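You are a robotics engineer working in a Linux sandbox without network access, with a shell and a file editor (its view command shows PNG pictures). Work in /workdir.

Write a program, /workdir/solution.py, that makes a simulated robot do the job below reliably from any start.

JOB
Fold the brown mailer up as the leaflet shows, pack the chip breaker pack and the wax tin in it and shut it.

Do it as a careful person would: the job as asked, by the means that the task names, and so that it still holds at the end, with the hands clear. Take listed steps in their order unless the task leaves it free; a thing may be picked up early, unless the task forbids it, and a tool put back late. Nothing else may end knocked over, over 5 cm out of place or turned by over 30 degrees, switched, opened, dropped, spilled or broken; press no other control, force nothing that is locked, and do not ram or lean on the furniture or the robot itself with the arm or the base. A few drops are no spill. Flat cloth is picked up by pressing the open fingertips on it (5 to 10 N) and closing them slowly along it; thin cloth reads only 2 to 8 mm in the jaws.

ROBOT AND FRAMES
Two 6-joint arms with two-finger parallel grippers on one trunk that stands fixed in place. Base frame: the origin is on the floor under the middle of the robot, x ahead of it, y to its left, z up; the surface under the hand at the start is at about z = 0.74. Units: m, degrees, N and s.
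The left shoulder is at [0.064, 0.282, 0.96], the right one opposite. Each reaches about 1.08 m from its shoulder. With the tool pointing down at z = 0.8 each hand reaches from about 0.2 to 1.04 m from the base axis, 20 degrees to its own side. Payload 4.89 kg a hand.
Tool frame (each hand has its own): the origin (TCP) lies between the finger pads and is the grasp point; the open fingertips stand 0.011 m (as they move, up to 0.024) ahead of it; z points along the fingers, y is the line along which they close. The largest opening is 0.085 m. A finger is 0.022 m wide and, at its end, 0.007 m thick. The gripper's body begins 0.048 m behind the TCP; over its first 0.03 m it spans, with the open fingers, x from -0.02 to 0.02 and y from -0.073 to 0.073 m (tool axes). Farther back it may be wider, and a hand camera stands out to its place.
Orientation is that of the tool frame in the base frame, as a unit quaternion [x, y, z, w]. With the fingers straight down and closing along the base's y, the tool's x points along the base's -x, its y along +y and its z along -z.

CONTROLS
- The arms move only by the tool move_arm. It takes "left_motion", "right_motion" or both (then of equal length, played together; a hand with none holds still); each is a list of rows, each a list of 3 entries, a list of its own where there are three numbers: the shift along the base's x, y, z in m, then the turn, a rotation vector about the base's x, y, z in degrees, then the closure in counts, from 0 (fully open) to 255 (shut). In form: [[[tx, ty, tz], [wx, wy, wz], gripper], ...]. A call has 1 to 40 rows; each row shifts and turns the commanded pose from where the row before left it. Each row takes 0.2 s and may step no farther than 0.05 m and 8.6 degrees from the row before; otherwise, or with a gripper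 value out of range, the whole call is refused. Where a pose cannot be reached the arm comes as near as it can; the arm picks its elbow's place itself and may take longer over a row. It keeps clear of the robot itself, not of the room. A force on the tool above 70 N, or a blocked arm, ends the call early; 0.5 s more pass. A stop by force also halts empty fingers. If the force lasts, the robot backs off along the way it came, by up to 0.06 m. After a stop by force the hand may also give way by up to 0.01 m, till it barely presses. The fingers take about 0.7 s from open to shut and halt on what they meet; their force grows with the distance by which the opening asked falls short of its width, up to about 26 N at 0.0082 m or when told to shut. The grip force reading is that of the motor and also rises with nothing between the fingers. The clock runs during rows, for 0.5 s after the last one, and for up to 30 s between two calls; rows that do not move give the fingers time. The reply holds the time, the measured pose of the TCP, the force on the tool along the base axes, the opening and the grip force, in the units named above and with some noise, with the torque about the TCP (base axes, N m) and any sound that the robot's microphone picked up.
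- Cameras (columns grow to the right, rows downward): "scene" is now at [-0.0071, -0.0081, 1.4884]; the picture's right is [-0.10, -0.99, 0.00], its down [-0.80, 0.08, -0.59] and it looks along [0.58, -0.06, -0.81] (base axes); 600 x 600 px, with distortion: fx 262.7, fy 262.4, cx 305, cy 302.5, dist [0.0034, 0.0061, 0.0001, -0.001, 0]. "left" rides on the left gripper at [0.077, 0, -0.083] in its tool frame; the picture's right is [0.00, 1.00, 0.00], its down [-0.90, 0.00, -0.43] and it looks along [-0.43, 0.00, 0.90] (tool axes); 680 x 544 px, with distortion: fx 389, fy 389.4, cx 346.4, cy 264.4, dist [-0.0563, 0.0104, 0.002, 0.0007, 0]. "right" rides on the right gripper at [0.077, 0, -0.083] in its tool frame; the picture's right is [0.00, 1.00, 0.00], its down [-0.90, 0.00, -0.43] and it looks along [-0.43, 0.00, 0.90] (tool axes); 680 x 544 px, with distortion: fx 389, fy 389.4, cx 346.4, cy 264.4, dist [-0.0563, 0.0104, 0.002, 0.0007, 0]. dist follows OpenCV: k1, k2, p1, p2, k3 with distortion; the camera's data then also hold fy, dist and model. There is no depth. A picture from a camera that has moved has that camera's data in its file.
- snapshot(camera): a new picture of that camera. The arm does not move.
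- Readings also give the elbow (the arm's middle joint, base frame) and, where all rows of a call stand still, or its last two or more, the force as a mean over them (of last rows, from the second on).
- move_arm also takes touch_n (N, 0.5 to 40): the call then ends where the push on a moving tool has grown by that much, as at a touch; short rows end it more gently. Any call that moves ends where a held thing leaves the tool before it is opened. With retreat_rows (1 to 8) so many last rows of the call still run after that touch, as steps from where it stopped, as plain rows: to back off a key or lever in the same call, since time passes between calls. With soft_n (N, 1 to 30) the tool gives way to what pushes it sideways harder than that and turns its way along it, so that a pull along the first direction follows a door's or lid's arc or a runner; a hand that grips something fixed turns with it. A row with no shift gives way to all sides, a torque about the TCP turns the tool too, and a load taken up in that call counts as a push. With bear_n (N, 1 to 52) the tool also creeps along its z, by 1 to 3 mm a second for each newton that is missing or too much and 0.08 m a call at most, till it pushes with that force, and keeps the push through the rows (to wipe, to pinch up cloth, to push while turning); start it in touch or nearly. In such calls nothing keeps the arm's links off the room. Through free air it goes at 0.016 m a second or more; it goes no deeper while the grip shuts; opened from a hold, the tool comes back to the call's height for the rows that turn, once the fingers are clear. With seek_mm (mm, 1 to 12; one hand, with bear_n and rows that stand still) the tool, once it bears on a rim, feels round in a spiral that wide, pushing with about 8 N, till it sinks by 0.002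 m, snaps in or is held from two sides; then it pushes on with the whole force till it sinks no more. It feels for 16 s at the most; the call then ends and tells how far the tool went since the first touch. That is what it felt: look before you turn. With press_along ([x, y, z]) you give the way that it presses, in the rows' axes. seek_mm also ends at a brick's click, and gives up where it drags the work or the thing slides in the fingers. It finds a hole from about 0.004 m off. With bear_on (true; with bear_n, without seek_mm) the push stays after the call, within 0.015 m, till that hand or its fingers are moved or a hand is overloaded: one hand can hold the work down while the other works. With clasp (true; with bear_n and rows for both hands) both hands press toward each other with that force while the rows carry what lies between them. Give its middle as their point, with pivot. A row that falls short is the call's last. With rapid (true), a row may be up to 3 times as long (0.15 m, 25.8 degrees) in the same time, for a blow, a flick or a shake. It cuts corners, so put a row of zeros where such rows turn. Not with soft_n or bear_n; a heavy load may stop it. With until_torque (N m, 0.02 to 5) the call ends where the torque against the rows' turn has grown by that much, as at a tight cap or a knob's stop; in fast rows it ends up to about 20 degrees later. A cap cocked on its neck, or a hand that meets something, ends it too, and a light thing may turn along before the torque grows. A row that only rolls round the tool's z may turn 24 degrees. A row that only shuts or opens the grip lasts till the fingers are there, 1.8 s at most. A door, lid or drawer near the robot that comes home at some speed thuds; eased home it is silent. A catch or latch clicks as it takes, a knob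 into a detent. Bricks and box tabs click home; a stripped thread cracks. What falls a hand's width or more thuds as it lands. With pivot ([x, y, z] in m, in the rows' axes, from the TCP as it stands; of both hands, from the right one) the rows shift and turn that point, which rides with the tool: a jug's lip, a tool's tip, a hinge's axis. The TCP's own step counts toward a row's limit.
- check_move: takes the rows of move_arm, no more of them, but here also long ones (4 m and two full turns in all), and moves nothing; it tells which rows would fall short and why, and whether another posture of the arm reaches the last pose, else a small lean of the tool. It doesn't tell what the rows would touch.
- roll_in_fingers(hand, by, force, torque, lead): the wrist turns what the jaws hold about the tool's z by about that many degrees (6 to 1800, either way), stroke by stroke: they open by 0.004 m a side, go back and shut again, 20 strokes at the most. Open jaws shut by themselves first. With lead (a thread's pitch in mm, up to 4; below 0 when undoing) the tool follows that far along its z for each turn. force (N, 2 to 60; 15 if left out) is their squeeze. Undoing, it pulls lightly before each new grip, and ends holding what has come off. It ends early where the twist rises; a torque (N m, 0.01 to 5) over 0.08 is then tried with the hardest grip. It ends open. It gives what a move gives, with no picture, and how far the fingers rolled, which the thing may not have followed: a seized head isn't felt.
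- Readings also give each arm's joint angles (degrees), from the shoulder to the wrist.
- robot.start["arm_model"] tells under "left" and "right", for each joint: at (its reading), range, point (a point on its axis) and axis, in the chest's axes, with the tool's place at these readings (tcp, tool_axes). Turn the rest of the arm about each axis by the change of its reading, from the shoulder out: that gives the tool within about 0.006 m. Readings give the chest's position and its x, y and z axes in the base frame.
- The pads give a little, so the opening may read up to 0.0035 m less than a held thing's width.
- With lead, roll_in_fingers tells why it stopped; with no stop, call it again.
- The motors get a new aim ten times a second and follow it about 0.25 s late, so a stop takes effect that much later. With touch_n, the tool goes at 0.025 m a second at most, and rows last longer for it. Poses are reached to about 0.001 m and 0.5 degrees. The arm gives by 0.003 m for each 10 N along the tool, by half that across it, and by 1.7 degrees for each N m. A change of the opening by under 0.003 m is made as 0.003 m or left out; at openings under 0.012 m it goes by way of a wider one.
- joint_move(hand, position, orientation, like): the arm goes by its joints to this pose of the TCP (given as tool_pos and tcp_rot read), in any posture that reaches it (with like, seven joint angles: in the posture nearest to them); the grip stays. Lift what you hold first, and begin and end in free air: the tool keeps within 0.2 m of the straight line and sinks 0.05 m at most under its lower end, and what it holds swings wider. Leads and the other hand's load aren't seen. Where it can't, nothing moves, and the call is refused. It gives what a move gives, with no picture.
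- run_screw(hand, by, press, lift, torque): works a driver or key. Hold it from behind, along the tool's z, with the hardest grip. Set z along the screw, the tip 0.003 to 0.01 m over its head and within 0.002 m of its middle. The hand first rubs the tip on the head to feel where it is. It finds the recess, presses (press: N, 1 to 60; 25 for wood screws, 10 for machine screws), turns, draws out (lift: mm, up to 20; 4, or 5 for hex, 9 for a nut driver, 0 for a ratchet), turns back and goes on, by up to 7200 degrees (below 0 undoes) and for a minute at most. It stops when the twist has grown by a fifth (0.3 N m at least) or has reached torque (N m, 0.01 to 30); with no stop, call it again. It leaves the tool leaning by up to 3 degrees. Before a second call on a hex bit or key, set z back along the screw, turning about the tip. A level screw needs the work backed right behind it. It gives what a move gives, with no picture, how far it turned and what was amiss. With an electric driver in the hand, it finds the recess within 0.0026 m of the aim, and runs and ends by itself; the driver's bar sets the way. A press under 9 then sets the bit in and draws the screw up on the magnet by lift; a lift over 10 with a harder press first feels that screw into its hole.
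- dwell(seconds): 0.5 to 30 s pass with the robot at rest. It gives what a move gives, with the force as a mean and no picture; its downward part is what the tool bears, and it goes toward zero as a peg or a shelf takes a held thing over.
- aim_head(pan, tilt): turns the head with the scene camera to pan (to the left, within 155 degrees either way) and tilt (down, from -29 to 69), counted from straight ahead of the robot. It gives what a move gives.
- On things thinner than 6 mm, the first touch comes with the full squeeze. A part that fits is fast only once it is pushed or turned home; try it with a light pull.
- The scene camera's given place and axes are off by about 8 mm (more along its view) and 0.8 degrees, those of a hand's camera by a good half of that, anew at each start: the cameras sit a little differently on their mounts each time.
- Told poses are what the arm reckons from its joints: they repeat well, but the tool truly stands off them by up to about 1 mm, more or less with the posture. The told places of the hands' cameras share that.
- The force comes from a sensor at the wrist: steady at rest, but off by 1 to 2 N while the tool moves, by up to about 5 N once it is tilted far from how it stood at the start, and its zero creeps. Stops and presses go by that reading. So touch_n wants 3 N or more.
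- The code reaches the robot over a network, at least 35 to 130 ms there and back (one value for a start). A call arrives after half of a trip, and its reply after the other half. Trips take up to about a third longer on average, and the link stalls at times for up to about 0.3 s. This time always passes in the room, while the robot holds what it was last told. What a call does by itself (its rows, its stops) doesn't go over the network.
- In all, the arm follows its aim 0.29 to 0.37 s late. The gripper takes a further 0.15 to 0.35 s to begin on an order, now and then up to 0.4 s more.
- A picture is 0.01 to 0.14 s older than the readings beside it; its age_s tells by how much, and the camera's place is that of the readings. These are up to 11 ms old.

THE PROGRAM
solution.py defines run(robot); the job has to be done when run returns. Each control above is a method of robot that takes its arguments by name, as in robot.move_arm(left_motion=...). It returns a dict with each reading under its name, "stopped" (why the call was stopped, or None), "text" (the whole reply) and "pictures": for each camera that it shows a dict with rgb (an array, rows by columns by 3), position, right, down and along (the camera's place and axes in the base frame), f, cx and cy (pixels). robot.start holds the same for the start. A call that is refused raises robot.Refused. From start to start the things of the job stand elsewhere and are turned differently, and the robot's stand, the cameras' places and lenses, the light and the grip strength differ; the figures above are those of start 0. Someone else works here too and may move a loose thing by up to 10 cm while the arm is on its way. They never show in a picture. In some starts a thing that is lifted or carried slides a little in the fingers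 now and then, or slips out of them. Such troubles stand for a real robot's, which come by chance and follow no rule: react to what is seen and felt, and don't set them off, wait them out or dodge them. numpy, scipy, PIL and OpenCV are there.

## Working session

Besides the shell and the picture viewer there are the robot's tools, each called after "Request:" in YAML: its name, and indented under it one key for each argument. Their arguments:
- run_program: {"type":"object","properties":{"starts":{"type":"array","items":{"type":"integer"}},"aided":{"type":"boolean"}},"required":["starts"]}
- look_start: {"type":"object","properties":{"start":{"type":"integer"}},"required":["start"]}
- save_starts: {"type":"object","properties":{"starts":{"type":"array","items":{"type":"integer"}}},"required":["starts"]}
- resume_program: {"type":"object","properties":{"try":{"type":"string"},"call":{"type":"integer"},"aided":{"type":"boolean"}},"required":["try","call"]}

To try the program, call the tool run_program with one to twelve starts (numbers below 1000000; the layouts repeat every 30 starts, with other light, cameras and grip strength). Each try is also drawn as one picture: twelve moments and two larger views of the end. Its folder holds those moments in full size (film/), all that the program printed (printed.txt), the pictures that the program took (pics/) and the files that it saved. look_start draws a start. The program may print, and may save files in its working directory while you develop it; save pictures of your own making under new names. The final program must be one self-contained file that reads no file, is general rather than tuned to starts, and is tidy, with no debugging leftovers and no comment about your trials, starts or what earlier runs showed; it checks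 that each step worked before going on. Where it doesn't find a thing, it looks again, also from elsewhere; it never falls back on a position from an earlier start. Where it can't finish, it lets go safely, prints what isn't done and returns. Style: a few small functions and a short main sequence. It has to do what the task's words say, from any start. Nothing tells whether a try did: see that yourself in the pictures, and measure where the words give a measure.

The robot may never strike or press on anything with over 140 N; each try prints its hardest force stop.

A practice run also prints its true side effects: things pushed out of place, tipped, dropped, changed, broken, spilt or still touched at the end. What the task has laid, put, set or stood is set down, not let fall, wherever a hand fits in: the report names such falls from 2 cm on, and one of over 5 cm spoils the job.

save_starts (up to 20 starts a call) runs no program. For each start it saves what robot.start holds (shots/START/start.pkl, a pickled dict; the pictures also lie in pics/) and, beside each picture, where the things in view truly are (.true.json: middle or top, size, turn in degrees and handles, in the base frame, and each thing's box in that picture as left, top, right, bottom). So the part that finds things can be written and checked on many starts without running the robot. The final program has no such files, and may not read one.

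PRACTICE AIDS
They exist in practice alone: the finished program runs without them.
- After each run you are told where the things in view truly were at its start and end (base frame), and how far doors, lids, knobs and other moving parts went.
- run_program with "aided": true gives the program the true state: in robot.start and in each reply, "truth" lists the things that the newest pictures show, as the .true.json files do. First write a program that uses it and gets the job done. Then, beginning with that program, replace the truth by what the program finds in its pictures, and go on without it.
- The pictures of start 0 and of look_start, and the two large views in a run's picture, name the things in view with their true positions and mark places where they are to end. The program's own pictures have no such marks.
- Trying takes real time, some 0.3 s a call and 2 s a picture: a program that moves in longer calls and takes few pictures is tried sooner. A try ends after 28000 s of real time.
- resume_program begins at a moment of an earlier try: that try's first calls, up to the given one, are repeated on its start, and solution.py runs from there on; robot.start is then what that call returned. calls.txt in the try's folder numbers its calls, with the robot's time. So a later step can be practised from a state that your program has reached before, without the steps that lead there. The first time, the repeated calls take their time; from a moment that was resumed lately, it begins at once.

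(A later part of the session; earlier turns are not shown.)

```bash
cd /workdir && wc -l src/*.py && cat src/a_geo.py && cat dev/spy.py && cat dev/b.sh dev/mk2.sh
```

```text
  101 src/a_geo.py
  350 src/b_vis.py
  115 src/c_mot.py
   76 src/d_bench.py
  539 src/e_steps.py
 1181 total
"""Fold a die-cut mailer, pack the chip breaker pack and the wax tin, and shut it.

Lengths are in mm, angles in degrees. Moves are laid out in the mailer's frame: its origin is on the
table under the middle of the floor panel, u points to the right, v towards the lid and z up.
A side is RIGHT (+1) or LEFT (-1); it names both a hand and a half of the mailer.
"""
import itertools
import re
from collections import namedtuple

import cv2
import numpy as np
from scipy.spatial.transform import Rotation

RIGHT, LEFT = 1, -1
NAME = {RIGHT: "right", LEFT: "left"}
TABLE = 740.0
UP = np.array([0.0, 0.0, 1.0])
PLACE = {"x": 20, "y": 20, "yaw": 5}  # How far off a thing may be that has only been found roughly.


class Trouble(Exception):
    """A step went wrong and may be tried again."""


class Lost(Trouble):
    """The mailer is not seen where it was."""


class GiveUp(Exception):
    """The job cannot be finished."""


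# ---------------------------------------------------------------- poses of the tool

def vec(*parts):
    return np.array(parts, float)


def sin(angle):
    return np.sin(np.radians(angle))


def cos(angle):
    return np.cos(np.radians(angle))


def turn(axis, angle):
    return Rotation.from_rotvec(np.multiply(axis, angle, dtype=float), degrees=True)


class Pose(namedtuple("Pose", "point rot width")):
    """Place of the TCP, orientation of the tool and opening of the fingers."""

    def shift(self, *by):
        return self._replace(point=self.point + np.ravel(by))

    def turned(self, axis, angle):
        return Pose(turn(axis, angle).apply(self.point), turn(axis, angle) * self.rot, self.width)

    def opened(self, width):
        return self._replace(width=width)


def tool(camera=-90, out=0, back=0, side=RIGHT):
    """Fingers down with the camera at this bearing from outward, then leant outward and to the back."""
    if side == LEFT:
        camera, out = 180 - camera, -out
    return turn((-back, out, 0), 1) * turn(UP, camera - 180) * Rotation.from_quat([0, 1, 0, 0])


def finger_length(width):
    """How far the fingertips stand ahead of the TCP."""
    return np.sqrt(57.5 ** 2 - (width / 2 - 5.7) ** 2) - 33.2


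def tip(point, rot, width=0):
    """The middle between the fingertips at this point."""
    return Pose(vec(*point) - rot.apply([0, 0, finger_length(width)]), rot, width)


def against(point, normal, rot):
    """The shut fingertips touching the plane with this point and normal."""
    x, y, z = np.abs(rot.inv().apply(normal))
    return tip(vec(*point) + normal * (11 * x + max(6.5 * y, 12.5 * y - 6 * z)), rot)


def corner(point, rot):
    """The shut fingertips' edge that faces away from the camera at this point."""
    return tip(point + rot.apply([11, 0, 0]), rot)


def lookout(side):
    """Where a hand waits: above all flaps, with the mailer in view of its camera."""
    return tip((200 * side, 10, 280), tool(-90, 22, 3, side))



def beside(side, pose, height):
    """The pose moved out to where the way to the front of the box is clear of the raised lid."""
    return pose._replace(point=vec(250 * side, min(pose.point[1], 170), height))


# ================= development wrapper
import pickle, sys, traceback, time as _time
RESUME = None
FIRST, LAST = 0, 99
np.set_printoptions(precision=1, suppress=True, linewidth=250)
_log, _vlog = open('log.txt', 'w'), open('vlog.txt', 'w')
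def L(*a):
    print(*a, file=_log, flush=True); print(*a, file=_vlog, flush=True)
def V(*a): print(*a, file=_vlog, flush=True)
def short(n): return ''.join(w[0].upper() if w in ('left', 'right') else w[:3] for w in n.split())
def where():
    f = sys._getframe(); out = []
    while f:
        n = f.f_code.co_name
        if n in ('attempt', 'run', 'spy_attempt'): break
        if n not in ('where', 'g', 'send', 'move', 'move_both', 'spy_send', 'spy_look', 'spy_fit', 'note'): out.append(f'{n}:{f.f_lineno}')
        f = f.f_back
    return '>'.join(reversed(out))
class Spy:
    def __init__(s, robot):
        s.r = robot; s.calls = RESUME['calls'] if RESUME else 0; s.start = dict(robot.start); s.Refused = robot.Refused
        s.off = {}; s.T = {}; s.now = {}; s.shown = {}; s.t = 0; s.pics = 0
        if RESUME: s.start.update(RESUME['start'])
        s.note(robot.start)
    def note(s, r):
        s.t = r.get('time', s.t); T = r.get('truth') or []
        s.now = {t['name']: t for t in T}
        for n, t in s.now.items():
            if 'now' not in t and 'inside' not in n and n in s.T and 'brace' not in n and 'strip' not in n:
                d = 1000 * (vec(*t['centre']) - s.T[n]['centre'])
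                held = [h for h in ('left', 'right') if 'carry' in where() and abs(r.get(h + '_opening', 0) - 0.054) < 0.004 and n in ('wax tin', 'chip breaker pack') and np.linalg.norm(vec(*t['centre']) - r[h + '_tool_pos']) < 0.08]
                if held:
                    R = Rotation.from_quat(r[held[0] + '_tcp_rot']); o = R.inv().apply(vec(*t['centre']) - r[held[0] + '_tool_pos']) * 1000
                    if np.linalg.norm(o - s.off.get(n, 99)) > 2.5 or t.get('tilt'): L(f'   inhand #{s.calls} {n}', o, 'tilt', t.get('tilt'))
                    s.off[n] = o
                elif np.linalg.norm(d) > 12 and not (n == 'brown mailer' and abs(d[2]) > 10): L(f'   MOVED #{s.calls} {n} by', d, 'yaw', t['yaw'] - s.T[n]['yaw'], 'tilt', t.get('tilt'), where())
        s.T.update(s.now)
    def __getattr__(s, name):
        f = getattr(s.r, name)
        def g(**k):
            r = f(**k); s.calls += 1; s.note(r); s.last = r
            if name == 'snapshot': s.pic = r['pictures'][k['camera']]
            return r
        return g
    def angles(s):
        return {n[13:].replace('lid wing', 'wing').replace('tuck flap', 'tuck'): t['now'] for n, t in s.T.items() if 'now' in t and n.startswith('brown')}
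    def pose(s):
        T = s.now
        if 'brown mailer' not in T: return None
        m = T['brown mailer']; loc = {'front wall': (0, -54), 'back wall': (0, 54), 'left outer wall': (-98.3, 0), 'right outer wall': (98.3, 0)}
        P = [((0, 0), m['centre'][:2])] + [(v, T['brown mailer ' + k]['pivot'][:2]) for k, v in loc.items() if 'brown mailer ' + k in T]
        a = np.array([p[0] for p in P]) / 1000; c = np.array([p[1] for p in P]); a0 = a - a.mean(0); c0 = c - c.mean(0); y0 = np.radians(m['yaw']); w = 0.01
        yaw = np.degrees(np.arctan2((a0[:, 0] * c0[:, 1] - a0[:, 1] * c0[:, 0]).sum() + w * np.sin(y0), (a0 * c0).sum() + w * np.cos(y0)))
        return vec(*(c.mean(0) - turn(UP, yaw).apply([*a.mean(0), 0])[:2]) * 1000, yaw)
    def changed(s):
        a = s.angles(); out = ' '.join(f'{short(k)}={v:.0f}' for k, v in sorted(a.items()) if abs(v - s.shown.get(k, 0)) > 1.5)
        s.shown.update({k: v for k, v in a.items() if abs(v - s.shown.get(k, 0)) > 1.5}); return out
_send, _look, _fit, _attempt, _run, _View = Hands.send, Bench.look, fit, attempt, run, View.__init__
def extra(b): return [l[:400] for l in b.reply['text'].split('\n') if not re.match(r'[\w ,]+: [-\[\d]|heard|\w+ joints allow', l) and 'joints allow' not in l]
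def spy_send(b, rows, touch=None):
    done, stop = _send(b, rows, touch); s = b.robot; txt = ''
    for side in NAME:
        f = b.force(side)
        if side in rows[0] or np.linalg.norm(f) > 6:
            m = b.measured(side); e = m.point - b.aimed(side).point
            txt += f' {NAME[side][0]} {(m.point + m.rot.apply([0, 0, finger_length(min(m.width, 85))]))} F{f} w{m.width:.1f}'
            er = np.degrees((m.rot * b.aimed(side).rot.inv()).magnitude())
            if not stop and (np.linalg.norm(e) > 4.5 or er > 3) and np.linalg.norm(f) < 6 and side in rows[0]: L(f'   SHORT #{s.calls} {NAME[side]}', e, f'{er:.0f}deg', where())
    heard = re.findall(r"heard:.*", b.reply['text'])
    V(f'#{s.calls} {where()}', re.sub(r'\s+', ' ', txt), s.changed(), *heard)
    if stop: (V if touch and 'held' not in stop else L)(f'   STOP #{s.calls} {stop[:150]}', where())
    elif extra(b): L('   TEXT', extra(b), where())
    if heard: L(f'   #{s.calls}', *heard, where())
    return done, stop
def spy_view(v, picture, mount, arms):
    _View(v, picture, mount, arms); v.src = dict(picture={k: x for k, x in picture.items() if k != 'rgb'}, arms=arms, call=SPY.calls); v.img = picture['rgb']
_agree = []
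def spy_fit(thing, views, play, mounts=(), reaches=None, **k):
    before = dict(thing.state); a = _fit(thing, views, play, mounts, **({'reaches': reaches} if reaches else {}), **k); _agree.append(round(float(a), 2))
    name = {'mailer': 'brown mailer'}.get(thing.name, thing.name); t = SPY.T.get(name); st = thing.state
    if t and thing.name != 'mailer':
        L(f'   fit {thing.name} #{SPY.calls} err', vec(st['x'], st['y']) - 1000 * vec(*t['centre'][:2]), f"{(st['yaw'] - t['yaw'] + 90) % 180 - 90:.0f} z {1000 * t['centre'][2] - 740:.0f} agree {a:.2f}")
    elif thing.name != 'mailer': L(f'   fit {thing.name} #{SPY.calls} agree {a:.2f}')
    elif mounts or 'lid' not in play:
        p = SPY.pose(); L(f'   fit #{SPY.calls} at', vec(st['x'], st['y'], st['yaw']), 'err', None if p is None else vec(st['x'], st['y'], st['yaw']) - p, f'agree {a:.2f}', *[m for m, _ in mounts])
    return a
def spy_look(b, side, expected=(), **k):
    before = dict(b.mailer.state); del _agree[:]
    try: return _look(b, side, expected, **k)
    finally:
        st = b.mailer.state; p = SPY.pose(); a = SPY.angles(); e = None
        if p is not None: e = vec(st['x'], st['y'], st['yaw']) - p; e[:2] = turn(UP, -p[2]).apply([*e[:2], 0])[:2]
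        L(f'   look {NAME[side][0]} #{SPY.calls} err', e, _agree, ' '.join(f"{short(k)}={st[k]:.0f}({a.get(k, np.nan):.0f})" for k in b.mailer.panels if k in st and (k in (expected or {}) or abs(st[k] - a.get(k, st[k])) > 7)))
        pickle.dump(dict(side=side, before=before, after=dict(st), expected=expected, true=p, angles=a, where=where()), open(f'look_{SPY.calls:03d}.pkl', 'wb'))
_view = Bench.view
def spy_bview(b, camera):
    v = _view(b, camera); cv2.imwrite(f'view_{SPY.calls:03d}.png', np.uint8(v.img)[..., ::-1])
    pickle.dump(dict(v.src, camera=camera, mount=b.mounts[camera].copy(), mailer=dict(b.mailer.state), pack=dict(b.breakers.state), tin=dict(b.tin.state), T=SPY.T, shoulders=b.shoulders), open(f'view_{SPY.calls:03d}.pkl', 'wb'))
    return v
def spy_attempt(b, step, *args):
    n = STEPS.index((step, *args))
    if RESUME and n < RESUME['step'] or n < FIRST or n > LAST: return
    if RESUME and n == RESUME['step']:
        for k in ('mailer', 'pack', 'tin'): getattr(b, k.replace('pack', 'breakers')).state.update(RESUME[k])
        for k, m in RESUME['mounts'].items(): b.mounts[k][:] = m
        for side in NAME: b.aim[side] = b.aim[side].opened(RESUME['widths'][side])
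    fl = lambda d: {k: float(v) for k, v in d.items()}
    open(f'state_{n:02d}.txt', 'w').write(repr(dict(step=n, calls=SPY.calls, time=SPY.t, mailer=fl(b.mailer.state), pack=fl(b.breakers.state), tin=fl(b.tin.state), mounts={k: m.tolist() for k, m in b.mounts.items()},
        widths={side: float(b.aim[side].width) for side in NAME}, start={'arm_model': {k: {'point': [list(map(float, SPY.start['arm_model'][k]['point'][0]))]} for k in NAME.values()}})))
    L(f'== {n} {step.__name__} {args} #{SPY.calls} t={SPY.t:.0f}')
    _attempt(b, step, *args)
def print(*a, **k):
    import builtins
    builtins.print(*a, **k)
    if 'file' not in k: L('!!', *a)
def run(robot):
    global SPY
    SPY = Spy(robot)
    try: _run(SPY)
    except Exception: L(traceback.format_exc())
    L(f'END #{SPY.calls} t={SPY.t:.0f}', ' '.join(f'{short(k)}={v:.0f}' for k, v in sorted(SPY.angles().items())))
Hands.send, Bench.look, fit, attempt, View.__init__, Bench.view = spy_send, spy_look, spy_fit, spy_attempt, spy_view, spy_bview
#!/bin/bash
# b.sh [LAST] [RUN STEP] : dev build; with RUN STEP prints the call number for resume_program
cd /workdir; cat src/[a-e]_*.py dev/spy.py > solution.py
sed -i "s/^FIRST, LAST = 0, 99/FIRST, LAST = 0, ${1:-99}/" solution.py
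if [ -n "$2" ]; then python3 - "$2" "$3" <<'P'
import sys,glob
d=glob.glob(f'/workdir/runs/{sys.argv[1]}*')[0]; t=open(f'{d}/state_{int(sys.argv[2]):02d}.txt').read(); s=open('/workdir/solution.py').read()
open('/workdir/solution.py','w').write(s.replace('RESUME = None','RESUME = '+t)); r=eval(t); print(d,'call',r['calls'],'time',r['time'])
P
fi
python3 -m py_compile solution.py && echo ok
#!/bin/bash
cd /workdir; cat "$@" > solution.py; python3 -m py_compile solution.py && echo ok
```

```bash
cd /workdir && cat src/b_vis.py
```

```text
# ---------------------------------------------------------------- the things, as hinged convex prisms

def both_halves(outline):
    return outline + [(-u, v) for u, v in reversed(outline)]


def mailer_panels():
    """For each panel of the flat blank: its parent, a point on its crease, the crease's axis, its outlines."""
    panels = {
        "floor": (None, (0, 0), (0, 0), [both_halves([(98.3, -54), (98.3, 54)])]),
        "front wall": ("floor", (0, -54), (-1, 0), [both_halves([(95, -54), (95, -112.5)])]),
        "back wall": ("floor", (0, 54), (1, 0), [both_halves([(95, 54), (95, 113)])]),
        "lid": ("back wall", (0, 113), (1, 0), [both_halves([(87, 113), (87, 217.6)])]),
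        "tuck": ("lid", (0, 217.6), (1, 0), [both_halves([(82, 217.6), (82, 255), (77, 265), (67, 270)])]),
    }
    ear = [(95, 56), (142, 56), (145, 59), (145, 95), (120, 109), (95, 110.5)]
    wing = [(87, 115), (100, 118), (112, 126), (125, 141), (136.5, 158), (136.5, 193), (87, 211)]
    inner = [(164.1, -51), (220.5, -48), (220.5, 48), (164.1, 51)]
    tab = [(218, 18), (223, 18), (223, 38), (218, 38)]
    for side, name in NAME.items():
        for part, parent, crease, outlines in (
                ("front ear", "front wall", 95, [[(u, -v) for u, v in ear]]),
                ("back ear", "back wall", 95, [ear]),
                ("wing", "lid", 87, [wing]),
                ("outer wall", "floor", 98.3, [[(98.3, -54), (157.4, -55), (157.4, 55), (98.3, 54)]]),
                ("wall top", name + " outer wall", 157.4, [[(157.4, -51), (164.1, -51), (164.1, 51), (157.4, 51)]]),
                ("inner wall", name + " wall top", 164.1, [inner, tab, [(u, -v) for u, v in tab]])):
            panels[f"{name} {part}"] = (parent, (crease * side, 0), (0, -side),
                                        [[(u * side, v) for u, v in outline] for outline in outlines])
    return panels


class Thing:
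    """A model of a thing. `state` holds its place (x, y, z, yaw) and the angle of each crease."""

    def __init__(self, name, panels, height, colour):
        self.name, self.height, self.colour = name, height, colour
        self.state = {"x": 500.0, "y": 0.0, "z": TABLE, "yaw": -90.0}
        self.panels, self.prisms = {}, []
        for panel, (parent, point, axis, outlines) in panels.items():
            flat = vec(*[(u, v, z) for outline in outlines for z in (0, height) for u, v in outline])
            self.panels[panel] = (parent, vec(*point, height / 2), np.radians(vec(*axis, 0)), flat)
            for outline in outlines:
                first = self.prisms[-1][-1] + 1 if self.prisms else 0
                self.prisms.append(np.arange(first, first + 2 * len(outline)))
            if parent:
                self.state[panel] = 0.0

    def frame(self):
        return vec(self.state["x"], self.state["y"], self.state["z"]), turn(UP, self.state["yaw"])

    def point(self, *local):
        origin, rot = self.frame()
        return origin + rot.apply(local)

    def corners(self, **changes):
        """All corners in the base frame, with these changes to the state."""
        state = {**self.state, **changes}
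        placed = {None: (cv2.Rodrigues(UP * np.radians(state["yaw"]))[0], vec(state["x"], state["y"], state["z"]))}
        points = []
        for panel, (parent, point, axis, flat) in self.panels.items():
            rot, shift = placed[parent]
            folded = rot @ cv2.Rodrigues(axis * state.get(panel, 0))[0]
            placed[panel] = folded, shift + (rot - folded) @ point
            points.append(flat @ folded.T + placed[panel][1])
        return np.vstack(points)


class Item(Thing):
    """A solid thing that is gripped across its `width`, with the fingertips at `grip_height`."""

    def __init__(self, name, outline, height, colour, grip_height):
        super().__init__(name, {"body": (None, (0, 0), (0, 0), [outline])}, height, colour)
        self.width, self.grip_height = np.ptp(outline, axis=0).min(), grip_height


def ramp(value, low, high):
    return np.clip((value - low) / (high - low), 0, 1)


def warmth(rgb):
    return (rgb[..., 0] - rgb[..., 2]) / (rgb[..., 0] + rgb[..., 2] + 0.15)


def brown(rgb):
    return ramp(warmth(rgb), 0.04, 0.17)


def navy(rgb):
    """Dark blue, and the white print on it."""
    plain = cv2.morphologyEx(rgb, cv2.MORPH_OPEN, np.ones((5, 5)))
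    blue = ramp(-warmth(plain), 0.08, 0.18) * ramp(-plain[..., 2], -1.8, -1.5)
    return cv2.morphologyEx(blue, cv2.MORPH_CLOSE, np.ones((9, 9)))


def green_rimmed(rgb):
    """A green rim and the pale label next to it."""
    rim = ramp((rgb[..., 1] - np.maximum(rgb[..., 0], rgb[..., 2])) / (rgb[..., 1] + 0.3), 0.025, 0.08)
    label = ramp(rgb[..., 1], 1.2, 1.5) * ramp(-warmth(rgb), -0.18, -0.13) * cv2.dilate(rim, np.ones((31, 31)))
    return cv2.morphologyEx(np.maximum(rim, label), cv2.MORPH_CLOSE, np.ones((7, 7)))


# ---------------------------------------------------------------- pictures

class View:
    """A picture, undistorted, with a mask of what the arms leave open."""

    def __init__(self, picture, mount, arms):
        self.mount = mount
        self.place = 1000 * vec(*picture["position"])
        self.axes = vec(picture["right"], picture["down"], picture["along"])
        self.focal, self.centre = vec(picture["f"], picture["fy"]), vec(picture["cx"], picture["cy"])
        lens = vec((self.focal[0], 0, self.centre[0]), (0, self.focal[1], self.centre[1]), (0, 0, 1))
        self.raw = cv2.GaussianBlur(cv2.undistort(np.float32(picture["rgb"]), lens, vec(*picture["dist"])), (0, 0), 0.8)
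        self.size = self.raw.shape[:2]
        in_front = [hull for hull in arms if ((hull - self.place) @ self.axes[2]).min() > 3]
        self.open = np.uint8((self.raw.sum(2) > 0) & (paint(self.size, map(self.project, in_front)) == 0))
        self.open = cv2.erode(self.open, np.ones((5, 5)), borderValue=0)
        self.rgb, self.maps = self.raw, {}

    def balance(self, spot):
        """Scale the colours so that the grey of the table round this spot is about (1, 1, 1)."""
        around = self.from_above(self.raw * self.open[..., None], spot[:2] - 200, (81, 81), 5, TABLE).reshape(-1, 3)
        grey = around[(around.min(1) > 15) & (np.abs(warmth(around)) < 0.12)]
        if len(grey) < 100:
            grey = self.raw[self.open > 0]
        self.rgb, self.maps = self.raw / np.float32(np.median(grey, axis=0)), {}
        return self

    def share(self, thing):
        """For each pixel, how much it has the colour of the thing (0 to 1)."""
        if thing.name not in self.maps:
            self.maps[thing.name] = np.float32(thing.colour(self.rgb))
        return self.maps[thing.name]

    def project(self, points, nudge=0):
        """Pixels of points in the base frame. The mount's error is a shift and a turn in the camera's axes."""
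        mount = self.mount + nudge
        seen = (points - self.place) @ self.axes.T @ cv2.Rodrigues(np.radians(mount[3:]))[0] + mount[:3]
        return seen[..., :2] / np.maximum(seen[..., 2:], 3) * self.focal + self.centre

    def from_above(self, image, low, shape, cell, height):
        """The image on a level grid: columns run along x and rows along y, from the corner `low`."""
        rows, columns = np.indices(shape)
        points = np.dstack([low[0] + cell * columns, low[1] + cell * rows, np.full(shape, height)])
        return sample(image, self.project(points))


def sample(image, pixels):
    return cv2.remap(image, np.float32(pixels), None, cv2.INTER_LINEAR)


def paint(size, point_sets):
    """A mask of the convex hulls of these sets of pixels."""
    mask = np.zeros(size, np.uint8)
    for points in point_sets:
        cv2.fillConvexPoly(mask, cv2.convexHull(np.int32(np.clip(points, -8000, 8000) * 8)), 1, shift=3)
    return mask


def arm_hulls(pose, elbow, shoulder):
    """Convex hulls round the fingers, linkage, body and camera of a hand, and round its arm."""
    end, half = finger_length(pose.width), pose.width / 2
    parts = (((-14, 14, half + 16, end + 2), (-14, 14, half + 17, end - 45)),
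             ((-20, 20, half + 28, end - 36), (-20, 20, 76, -80)),
             ((-58, 42, 76, -75), (-62, 62, 62, -330)),
             ((38, 102, 20, -80), (38, 102, 20, -128)))
    hand = [pose.point + pose.rot.apply([(x, y * sign, z) for *xs, y, z in part for x in xs for sign in NAME])
            for part in parts]
    cube = vec(*itertools.product((-1, 1), repeat=3))
    return hand + [shoulder + cube * (110, 170, 90), elbow + cube * 90,
                   pose.point + pose.rot.apply((0, 0, -290) + cube * (150, 150, 90))]


# ---------------------------------------------------------------- finding things in pictures

def search(thing, view, centre, reach, yaws):
    """Put the thing where its outline matches its colour best, within `reach` of `centre`; False if nowhere."""
    cell, level, centre = 4.0, thing.state["z"] + thing.height, centre[:2]
    outlines = []
    for yaw in yaws:
        rays = thing.corners(x=centre[0], y=centre[1], yaw=yaw) - view.place
        outlines.append((view.place[:2] + rays[:, :2] * (level - view.place[2]) / rays[:, 2:] - centre) / cell)
    half = int(np.abs(outlines).max()) + 6
    edge = half + int(reach / cell)
    share = view.from_above(view.share(thing) * view.open, centre - edge * cell, (2 * edge + 1,) * 2, cell, level)
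    found = []
    for yaw, outline in zip(yaws, outlines):
        inside = paint((2 * half + 1,) * 2, [outline[prism] + half for prism in thing.prisms])
        rim = cv2.dilate(inside, np.ones((9, 9))) - inside
        match = cv2.matchTemplate(share, np.float32(inside / inside.sum() - rim / rim.sum()), cv2.TM_CCORR)
        _, best, _, where = cv2.minMaxLoc(match)
        found.append((best, yaw, *(centre + (vec(*where) + half - edge) * cell)))
    best, yaw, x, y = max(found)
    if best > 0.4:
        thing.state.update(x=x, y=y, yaw=yaw)
    return best > 0.4


def overlap(thing, views, **changes):
    """How well the thing's outline covers its colour and nothing else, in pixels."""
    corners, total = thing.corners(**changes), 0
    for view in views:
        pixels = view.project(corners)
        mask = paint(view.size, [pixels[prism] for prism in thing.prisms]) & view.open
        total += (2 * cv2.mean(view.share(thing), mask)[0] - 1) * cv2.countNonZero(mask)
    return total


def scan(thing, views, ranges):
    """Try all combinations of these crease angles, and keep the best if it beats the present ones clearly."""
    tries = [dict(zip(ranges, angles)) for angles in itertools.product(*ranges.values())]
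    scores = [overlap(thing, views, **changes) for changes in tries]
    if max(scores) > overlap(thing, views) + 100:
        thing.state.update(tries[int(np.argmax(scores))])


def outline_points(thing, view, pixels):
    """Points on the visible outline: weights of the corners that give them, and their outward normals."""
    weights, normals, unit = [], [], np.eye(len(pixels))
    for prism in thing.prisms:
        hull = prism[cv2.convexHull(np.float32(pixels[prism]), returnPoints=False)[:, 0]]
        for a, b in zip(hull, np.roll(hull, -1)):
            along = pixels[b] - pixels[a]
            length = np.hypot(*along)
            if 3 < length < 2000:
                count = int(length / 6) + 1
                part = (np.arange(count)[:, None] + 0.5) / count
                weights.append(unit[a] * (1 - part) + unit[b] * part)
                normals += [vec(along[1], -along[0]) / length] * count
    weights, normals = np.vstack(weights), np.array(normals)
    outside = (weights @ pixels)[:, None] + normals[:, None] * vec(2, 5)[:, None]
    free = np.float32(view.open & ~paint(view.size, [pixels[prism] for prism in thing.prisms]))
    seen = sample(free, outside).min(1) > 0.5
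    return weights[seen], normals[seen]


def edge_offsets(thing, view, points, normals, reach):
    """How far along its normal from each point the thing's colour ends; NaN where no such edge is near."""
    offsets = np.arange(-reach - 4, reach + 5)
    lines = points[:, None] + normals[:, None] * offsets[:, None]
    drop = cv2.filter2D(sample(view.share(thing), lines), -1, vec((1, 2, 2, 0, -2, -2, -1)) / 5)
    drop *= cv2.erode(sample(view.open, lines), np.ones((1, 7)))
    best = (drop - 0.3 * np.abs(offsets) / reach)[:, 4:-4].argmax(1) + 4
    before, top, after = (drop[np.arange(len(best)), best + k] for k in (-1, 0, 1))
    exact = offsets[best] + np.clip((after - before) / (2 * np.maximum(2 * top - before - after, 1e-3)), -1, 1)
    return np.where(top > 0.4, exact, np.nan)


def fit(thing, views, play, mounts=(), reaches=(24, 16, 10, 6, 4, 3, 3)):
    """Fit the outline to the pictures; gives the share of it that then lies on an edge.

    `play` tells how far each entry of the state is likely to be off. `mounts` lists (mount, play) of the
    cameras whose mounting errors are to be fitted, too.
    """
    spread = np.concatenate([list(play.values())] + [spread for _, spread in mounts])
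    moved, agreeing = np.zeros(len(spread)), 0
    for reach in reaches:
        corners = thing.corners()
        varied = [thing.corners(**{key: thing.state[key] + 0.1}) for key in play]
        slopes, errors = [], []
        for view in views:
            pixels = view.project(corners)
            weights, normals = outline_points(thing, view, pixels)
            if not len(weights):
                continue
            changed = [view.project(points) for points in varied]
            changed += [view.project(corners, 0.1 * nudge * (mount is view.mount))
                        for mount, _ in mounts for nudge in np.eye(6)]
            slopes.append(np.array([(weights @ (other - pixels) * normals).sum(1) for other in changed]).T / 0.1)
            errors.append(edge_offsets(thing, view, weights @ pixels, normals, reach))
        if not errors:
            return 0
        slopes, errors = np.vstack(slopes), np.concatenate(errors)
        agreeing = np.mean(np.abs(errors) < 2)
        slopes, errors = slopes[~np.isnan(errors)], errors[~np.isnan(errors)]
        change = np.zeros(len(spread))
        for _ in range(4):
            trust = 1 / (1 + ((errors - slopes @ change) / (reach / 4)) ** 2) / (reach / 2) ** 2
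            change = np.linalg.solve(slopes.T * trust @ slopes + np.diag(spread ** -2.0),
                                     slopes.T * trust @ errors - moved / spread ** 2)
        moved += change
        for key, by in zip(play, change):
            thing.state[key] += by
        for (mount, _), by in zip(mounts, change[len(play):].reshape(-1, 6)):
            mount += by
    return agreeing



# ---------------------------------------------------------------- where to work

Needs = namedtuple("Needs", "spots wrists")
Needs.__doc__ = """Points (u, v) of the mailer with the room wanted round each and what it costs to lack it,
and for each hand the points over which its wrist comes nearest to the shoulder or farthest from it."""


def spots(half, room, cost):
    return [(u, v, room, cost) for u, v in both_halves(half)]


FRONT_EDGE = [(30, -130), (60, -112), (120, -109), (145, -95), (221, -48), (240, 0)]
LID_EDGE = [(145, 65), (145, 95), (115, 125), (136, 158), (136, 193), (105, 205), (82, 235), (77, 265), (25, 270)]
FOR_END_WALLS = Needs(spots(FRONT_EDGE, 12, 1.5) + spots([(221, 48), (185, 50)] + LID_EDGE, 18, 8) + [(112, 225, 60, 3)],
                      {LEFT: [(-287, 16), (-117, 260)], RIGHT: [(138, 35), (2, -96), (117, 260)]})
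FLAP_EDGE = [(95, -54), (160, -54), (190, -50), (221, -48), (221, 0), (221, 48), (190, 50), (160, 54), (128, 54)]
FOR_SIDE_WALLS = Needs(spots(FLAP_EDGE, 15, 6) + spots([(245, 0), (136, 70), (90, 130), (0, 140)], 50, 3),
                       {side: [(321 * side, 27), (181 * side, -62)] for side in NAME})


def survey(mailer, view):
    """From a view of the flat blank: a function that gives the width of bare table round points (x, y)."""
    cell, low = 4.0, mailer.point(0, 0, 0)[:2] - 560
    top = view.from_above(view.rgb, low, (281, 281), cell, TABLE)
    shade = np.log(cv2.GaussianBlur(top, (0, 0), 0.8) + 0.1)
    slope = np.hypot(cv2.Sobel(shade, -1, 1, 0), cv2.Sobel(shade, -1, 0, 1)).max(2) / 8
    corners = (mailer.corners()[:, :2] - low) / cell
    blank = cv2.dilate(paint(slope.shape, [corners[prism] for prism in mailer.prisms]), np.ones((7, 7)))
    _, areas = cv2.connectedComponents(np.uint8(slope < 0.03) & ~blank, connectivity=4)
    near = vec(*(mailer.point(u, v, 0) for u, v in both_halves([(170, 80), (165, 130), (160, 190), (115, 240)])))
    columns, rows = np.int32((near[:, :2] - low) / cell).T
    table = np.isin(areas, [area for area in areas[rows, columns] if area and (areas == area).sum() > 400])
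    free = cv2.morphologyEx(np.uint8(table) | blank, cv2.MORPH_CLOSE, np.ones((3, 3)))
    room = cv2.distanceTransform(free, cv2.DIST_L2, 5) * cell
    return lambda points: sample(room, (points - low) / cell)


def best_move(mailer, room, shoulders, needs, effort):
    """The shift (x, y) and turn that meet the needs best; nought unless they gain more than `effort`."""
    moves = vec(*itertools.product(range(-120, 121, 10), range(-120, 121, 10), range(-45, 46, 3)))
    x, y, yaw = (mailer.state[key] for key in PLACE)

    def placed(points, part):
        plane = (points[:, 0] + 1j * points[:, 1]) * np.exp(1j * np.radians(yaw + part * moves[:, 2:]))
        return np.dstack([plane.real, plane.imag]) + ((x, y) + part * moves[:, :2])[:, None]

    def lack(points, part, wanted):
        return (1 - ramp(room(placed(points, part)) / wanted, 0, 1)) ** 2

    points = vec(*needs.spots)
    rim = points[(points[:, 1] > 0) & (points[:, 2] < 20)]
    shoved = np.maximum.accumulate([lack(rim, part, 6) for part in np.linspace(0.15, 1, 6)])
    cost = lack(points, 1, points[:, 2]) @ points[:, 3] + 6 * shoved.sum((0, 2))
    for side, wrists in needs.wrists.items():
        reach = np.linalg.norm(placed(vec(*wrists), 1) - shoulders[side][:2], axis=2)
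        cost += (np.maximum(0, 370 - reach.min(1)) / 22) ** 3 + (np.maximum(0, reach.max(1) - 865) / 14) ** 2
    cost += (np.maximum(0, x + moves[:, 0] - 560) / 80) ** 2 + (((yaw + moves[:, 2] + 270) % 360 - 180) / 22) ** 2
    cost += ((moves / (150, 150, 90)) ** 2).sum(1) + effort * moves.any(1)
    return moves[cost.argmin()]
```

```bash
cd /workdir && cat src/c_mot.py
```

```text
# ---------------------------------------------------------------- moving the hands

class Hands:
    """Drives both hands along poses given in the frame of `box`, and keeps their readings."""

    def __init__(self, robot, box):
        self.robot, self.box, self.reply = robot, box, robot.start
        self.aim = {side: self.read(side) for side in NAME}
        self.tare = {side: np.zeros(3) for side in NAME}
        self.heard = ""

    def read(self, side):
        """The measured pose in the base frame."""
        name = NAME[side]
        return Pose(1000 * vec(*self.reply[name + "_tool_pos"]), Rotation.from_quat(self.reply[name + "_tcp_rot"]),
                    1000 * self.reply[name + "_opening"])

    def to_base(self, pose):
        origin, rot = self.box.frame()
        return Pose(origin + rot.apply(pose.point), rot * pose.rot, pose.width)

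    def to_box(self, pose):
        origin, rot = self.box.frame()
        return Pose(rot.inv().apply(pose.point - origin), rot.inv() * pose.rot, pose.width)

    def aimed(self, side):
        return self.to_box(self.aim[side])

    def measured(self, side):
        return self.to_box(self.read(side))

    def force(self, side):
        return self.box.frame()[1].inv().apply(self.reply[NAME[side] + "_wrist_force"] - self.tare[side])

    def settle(self, side):
        """Take the present pose as the commanded one."""
        self.aim[side] = self.read(side).opened(self.aim[side].width)

    def zero(self, side):
        """In free air: take the present force reading as no force."""
        self.tare[side] = vec(*self.reply[NAME[side] + "_wrist_force"])
        self.settle(side)

    def wait(self, seconds):
        self.reply = self.robot.dwell(seconds=seconds)

    def move(self, side, *poses, step=45, touch=None):
        return self.move_both({side: poses}, step, touch)

    def move_both(self, paths, step=45, touch=None):
        """Follow the paths in rows of at most `step`; True if a touch of `touch` newtons ended them."""
        rows = split(self.aim, {side: [self.to_base(pose) for pose in path] for side, path in paths.items()}, step)
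        while rows:
            bearing = {side: [self.aim[side]] for side in NAME if side not in paths and self.force(side)[2] > 3}
            done, stop = self.send(rows[:40], touch)
            if stop and bearing:  # A stop also slackens the hand that holds the work down.
                self.send(split(self.aim, bearing, 4))
            if stop and "held thing" not in stop:
                if touch and "as was asked" in stop:
                    return True
                raise Trouble(stop)
            rows = rows[done:] or (rows[-1:] if stop else [])
            rows = rows and split(self.aim, {side: [row[side] for row in rows] for side in paths}, 45.1)
        return False

    def send(self, rows, touch=None):
        """Gives how many of the rows were played, and why the call was stopped, if it was."""
        order = {"touch_n": touch} if touch else {}
        for side in rows[0]:
            poses = [self.aim[side]] + [row[side] for row in rows]
            order[NAME[side] + "_motion"] = [
                [((b.point - a.point) / 1000).tolist(), (b.rot * a.rot.inv()).as_rotvec(degrees=True).tolist(),
                 int(round(np.clip(255 - 3 * b.width, 0, 255)))] for a, b in zip(poses, poses[1:])]
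        self.reply = self.robot.move_arm(**order)
        stop, text = self.reply["stopped"], self.reply["text"]
        self.heard += " ".join(re.findall(r"heard:.*", text))
        last = re.search(r"row (\d+)", stop or " ".join(re.findall(r"out of reach.*", text)))
        done = int(last.group(1)) if last else len(rows)
        self.aim.update(rows[done - 1])
        for side, name in NAME.items():
            if stop or f"{name} hand out of reach" in text:
                self.settle(side)
        return done, stop

    def push(self, side, normal, force, first, stiffness=3.0, slack=1.0, most=20):
        """Go against `normal`, by `first` and then by feel, till the tool bears with `force`; True if it does."""
        axis = self.aimed(side).rot.apply(UP)
        way = -(normal + axis * (axis @ normal))
        way /= -way @ normal
        by = gone = first
        while gone <= most:
            self.move(side, self.aimed(side).shift(way * by), step=4)
            missing = force - self.force(side) @ normal
            if missing < slack:
                return True
            by = np.clip(missing / stiffness, 0.5, max(2.5, force / 6))
            gone += by
        return False


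def split(aim, paths, step):
    """Rows of poses from `aim` through the paths, each within the limits of one row."""
    rows, last = [], {side: aim[side] for side in paths}
    for k in range(max(map(len, paths.values()))):
        goal = {side: path[min(k, len(path) - 1)] for side, path in paths.items()}
        shifts = {side: goal[side].point - last[side].point for side in paths}
        turns = {side: (goal[side].rot * last[side].rot.inv()).as_rotvec(degrees=True) for side in paths}
        count = int(max(max(np.linalg.norm(shifts[side]) / step, np.linalg.norm(turns[side]) / 8.4)
                        for side in paths) - 1e-6) + 1
        rows += [{side: Pose(last[side].point + part * shifts[side], turn(turns[side], part) * last[side].rot,
                             goal[side].width) for side in paths} for part in np.arange(1, count + 1) / count]
        last = goal
    return rows
```

```bash
cd /workdir && cat src/d_bench.py
```

```text
# ---------------------------------------------------------------- hands and cameras together

class Bench(Hands):
    """The hands, the cameras, and what these have shown of the three things."""

    def __init__(self, robot):
        self.mailer = Thing("mailer", mailer_panels(), 3, brown)
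        self.breakers = Item("chip breaker pack", both_halves([(67.5, -27.5), (67.5, 27.5)]), 16, navy, 8)
        self.tin = Item("wax tin", [(27 * cos(a), 27 * sin(a)) for a in range(0, 360, 18)], 17, green_rimmed, 5)
        super().__init__(robot, self.mailer)
        self.mounts = {camera: np.zeros(6) for camera in ("scene", "left", "right")}
        self.shoulders = {side: 1000 * (vec(*robot.start["chest position"]) + robot.start["arm_model"][name]["point"][0])
                          for side, name in NAME.items()}
        self.room = None
        self.exits = {side: [] for side in NAME}

    def angle(self, panel):
        return self.mailer.state[panel]

    def view(self, camera):
        arms = [hull for side, name in NAME.items() for hull in
                arm_hulls(self.read(side), 1000 * vec(*self.reply[name + "_elbow"]), self.shoulders[side])]
        picture = self.robot.snapshot(camera=camera)["pictures"][camera]
        return View(picture, self.mounts[camera], arms).balance(self.mailer.point(0, 110, 0))

    def view_from(self, side, pose):
        self.move(side, pose, pose)
        return self.view(NAME[side])

    def outlooks(self):
        """Views of the table: by the head with the hands out of its way, then by the hands."""
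        down = Rotation.from_quat([0, 1, 0, 0])
        self.move_both({side: [self.aimed(side).shift(0, 0, max(0, TABLE + 320 - self.aim[side].point[2])),
                               self.to_box(Pose(vec(500, -400 * side, TABLE + 340), down, 0))] for side in NAME})
        yield self.view("scene")
        self.reply = self.robot.aim_head(pan=0, tilt=55)
        yield self.view("scene")
        for side, x in itertools.product(NAME, (420, 640)):
            yield self.view_from(side, self.to_box(Pose(vec(x, -220 * side, TABLE + 350), down, 0)))
            if x > 500:
                self.move(side, self.to_box(Pose(vec(500, -400 * side, TABLE + 340), down, 0)))

    def find(self, thing):
        """Search the table for the thing; gives the view that shows it."""
        for view in self.outlooks():
            if search(thing, view, thing.point(0, 0, 0), 550, range(-180, 180, 6)):
                fit(thing, [view.balance(self.mailer.point(0, 110, 0))], PLACE, reaches=(6, 4, 3))
                return view
        raise Trouble(f"the {thing.name} is not to be seen")

    def look(self, side, unsure=()):
        """Bring the mailer's model up to date with this hand's camera; the `unsure` panels may be at any angle."""
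        mailer, view = self.mailer, self.view_from(side, lookout(side))
        for panel in unsure:
            scan(mailer, [view], {panel: range(0, 121, 8)})
        before = dict(mailer.state)
        play = {"x": 6, "y": 6, "yaw": 2, **{panel: 4 for panel in mailer.state if panel in mailer.panels}}
        if fit(mailer, [view], play) > 0.55:
            return view
        mailer.state.update(before)
        if search(mailer, view, mailer.point(0, 0, 0), 140, before["yaw"] + np.arange(-45, 46, 3)):
            if fit(mailer, [view], play) > 0.5:
                return view
        mailer.state.update(before)
        raise Lost("the mailer does not look as it should")

    def withdraw(self, side):
        """Leave the work by the way noted in `exits`, and go to the lookout."""
        here = self.measured(side).opened(self.aim[side].width)
        way = [here.shift(offset) for offset in self.exits[side]] or [here]
        self.exits[side] = []
        way.append(way[-1].shift(0, 0, max(0, 150 - way[-1].point[2])))
        if way[-1].point[1] > 170:
            way.append(beside(side, way[-1], max(220, way[-1].point[2])))
        self.move(side, *way, lookout(side))
```

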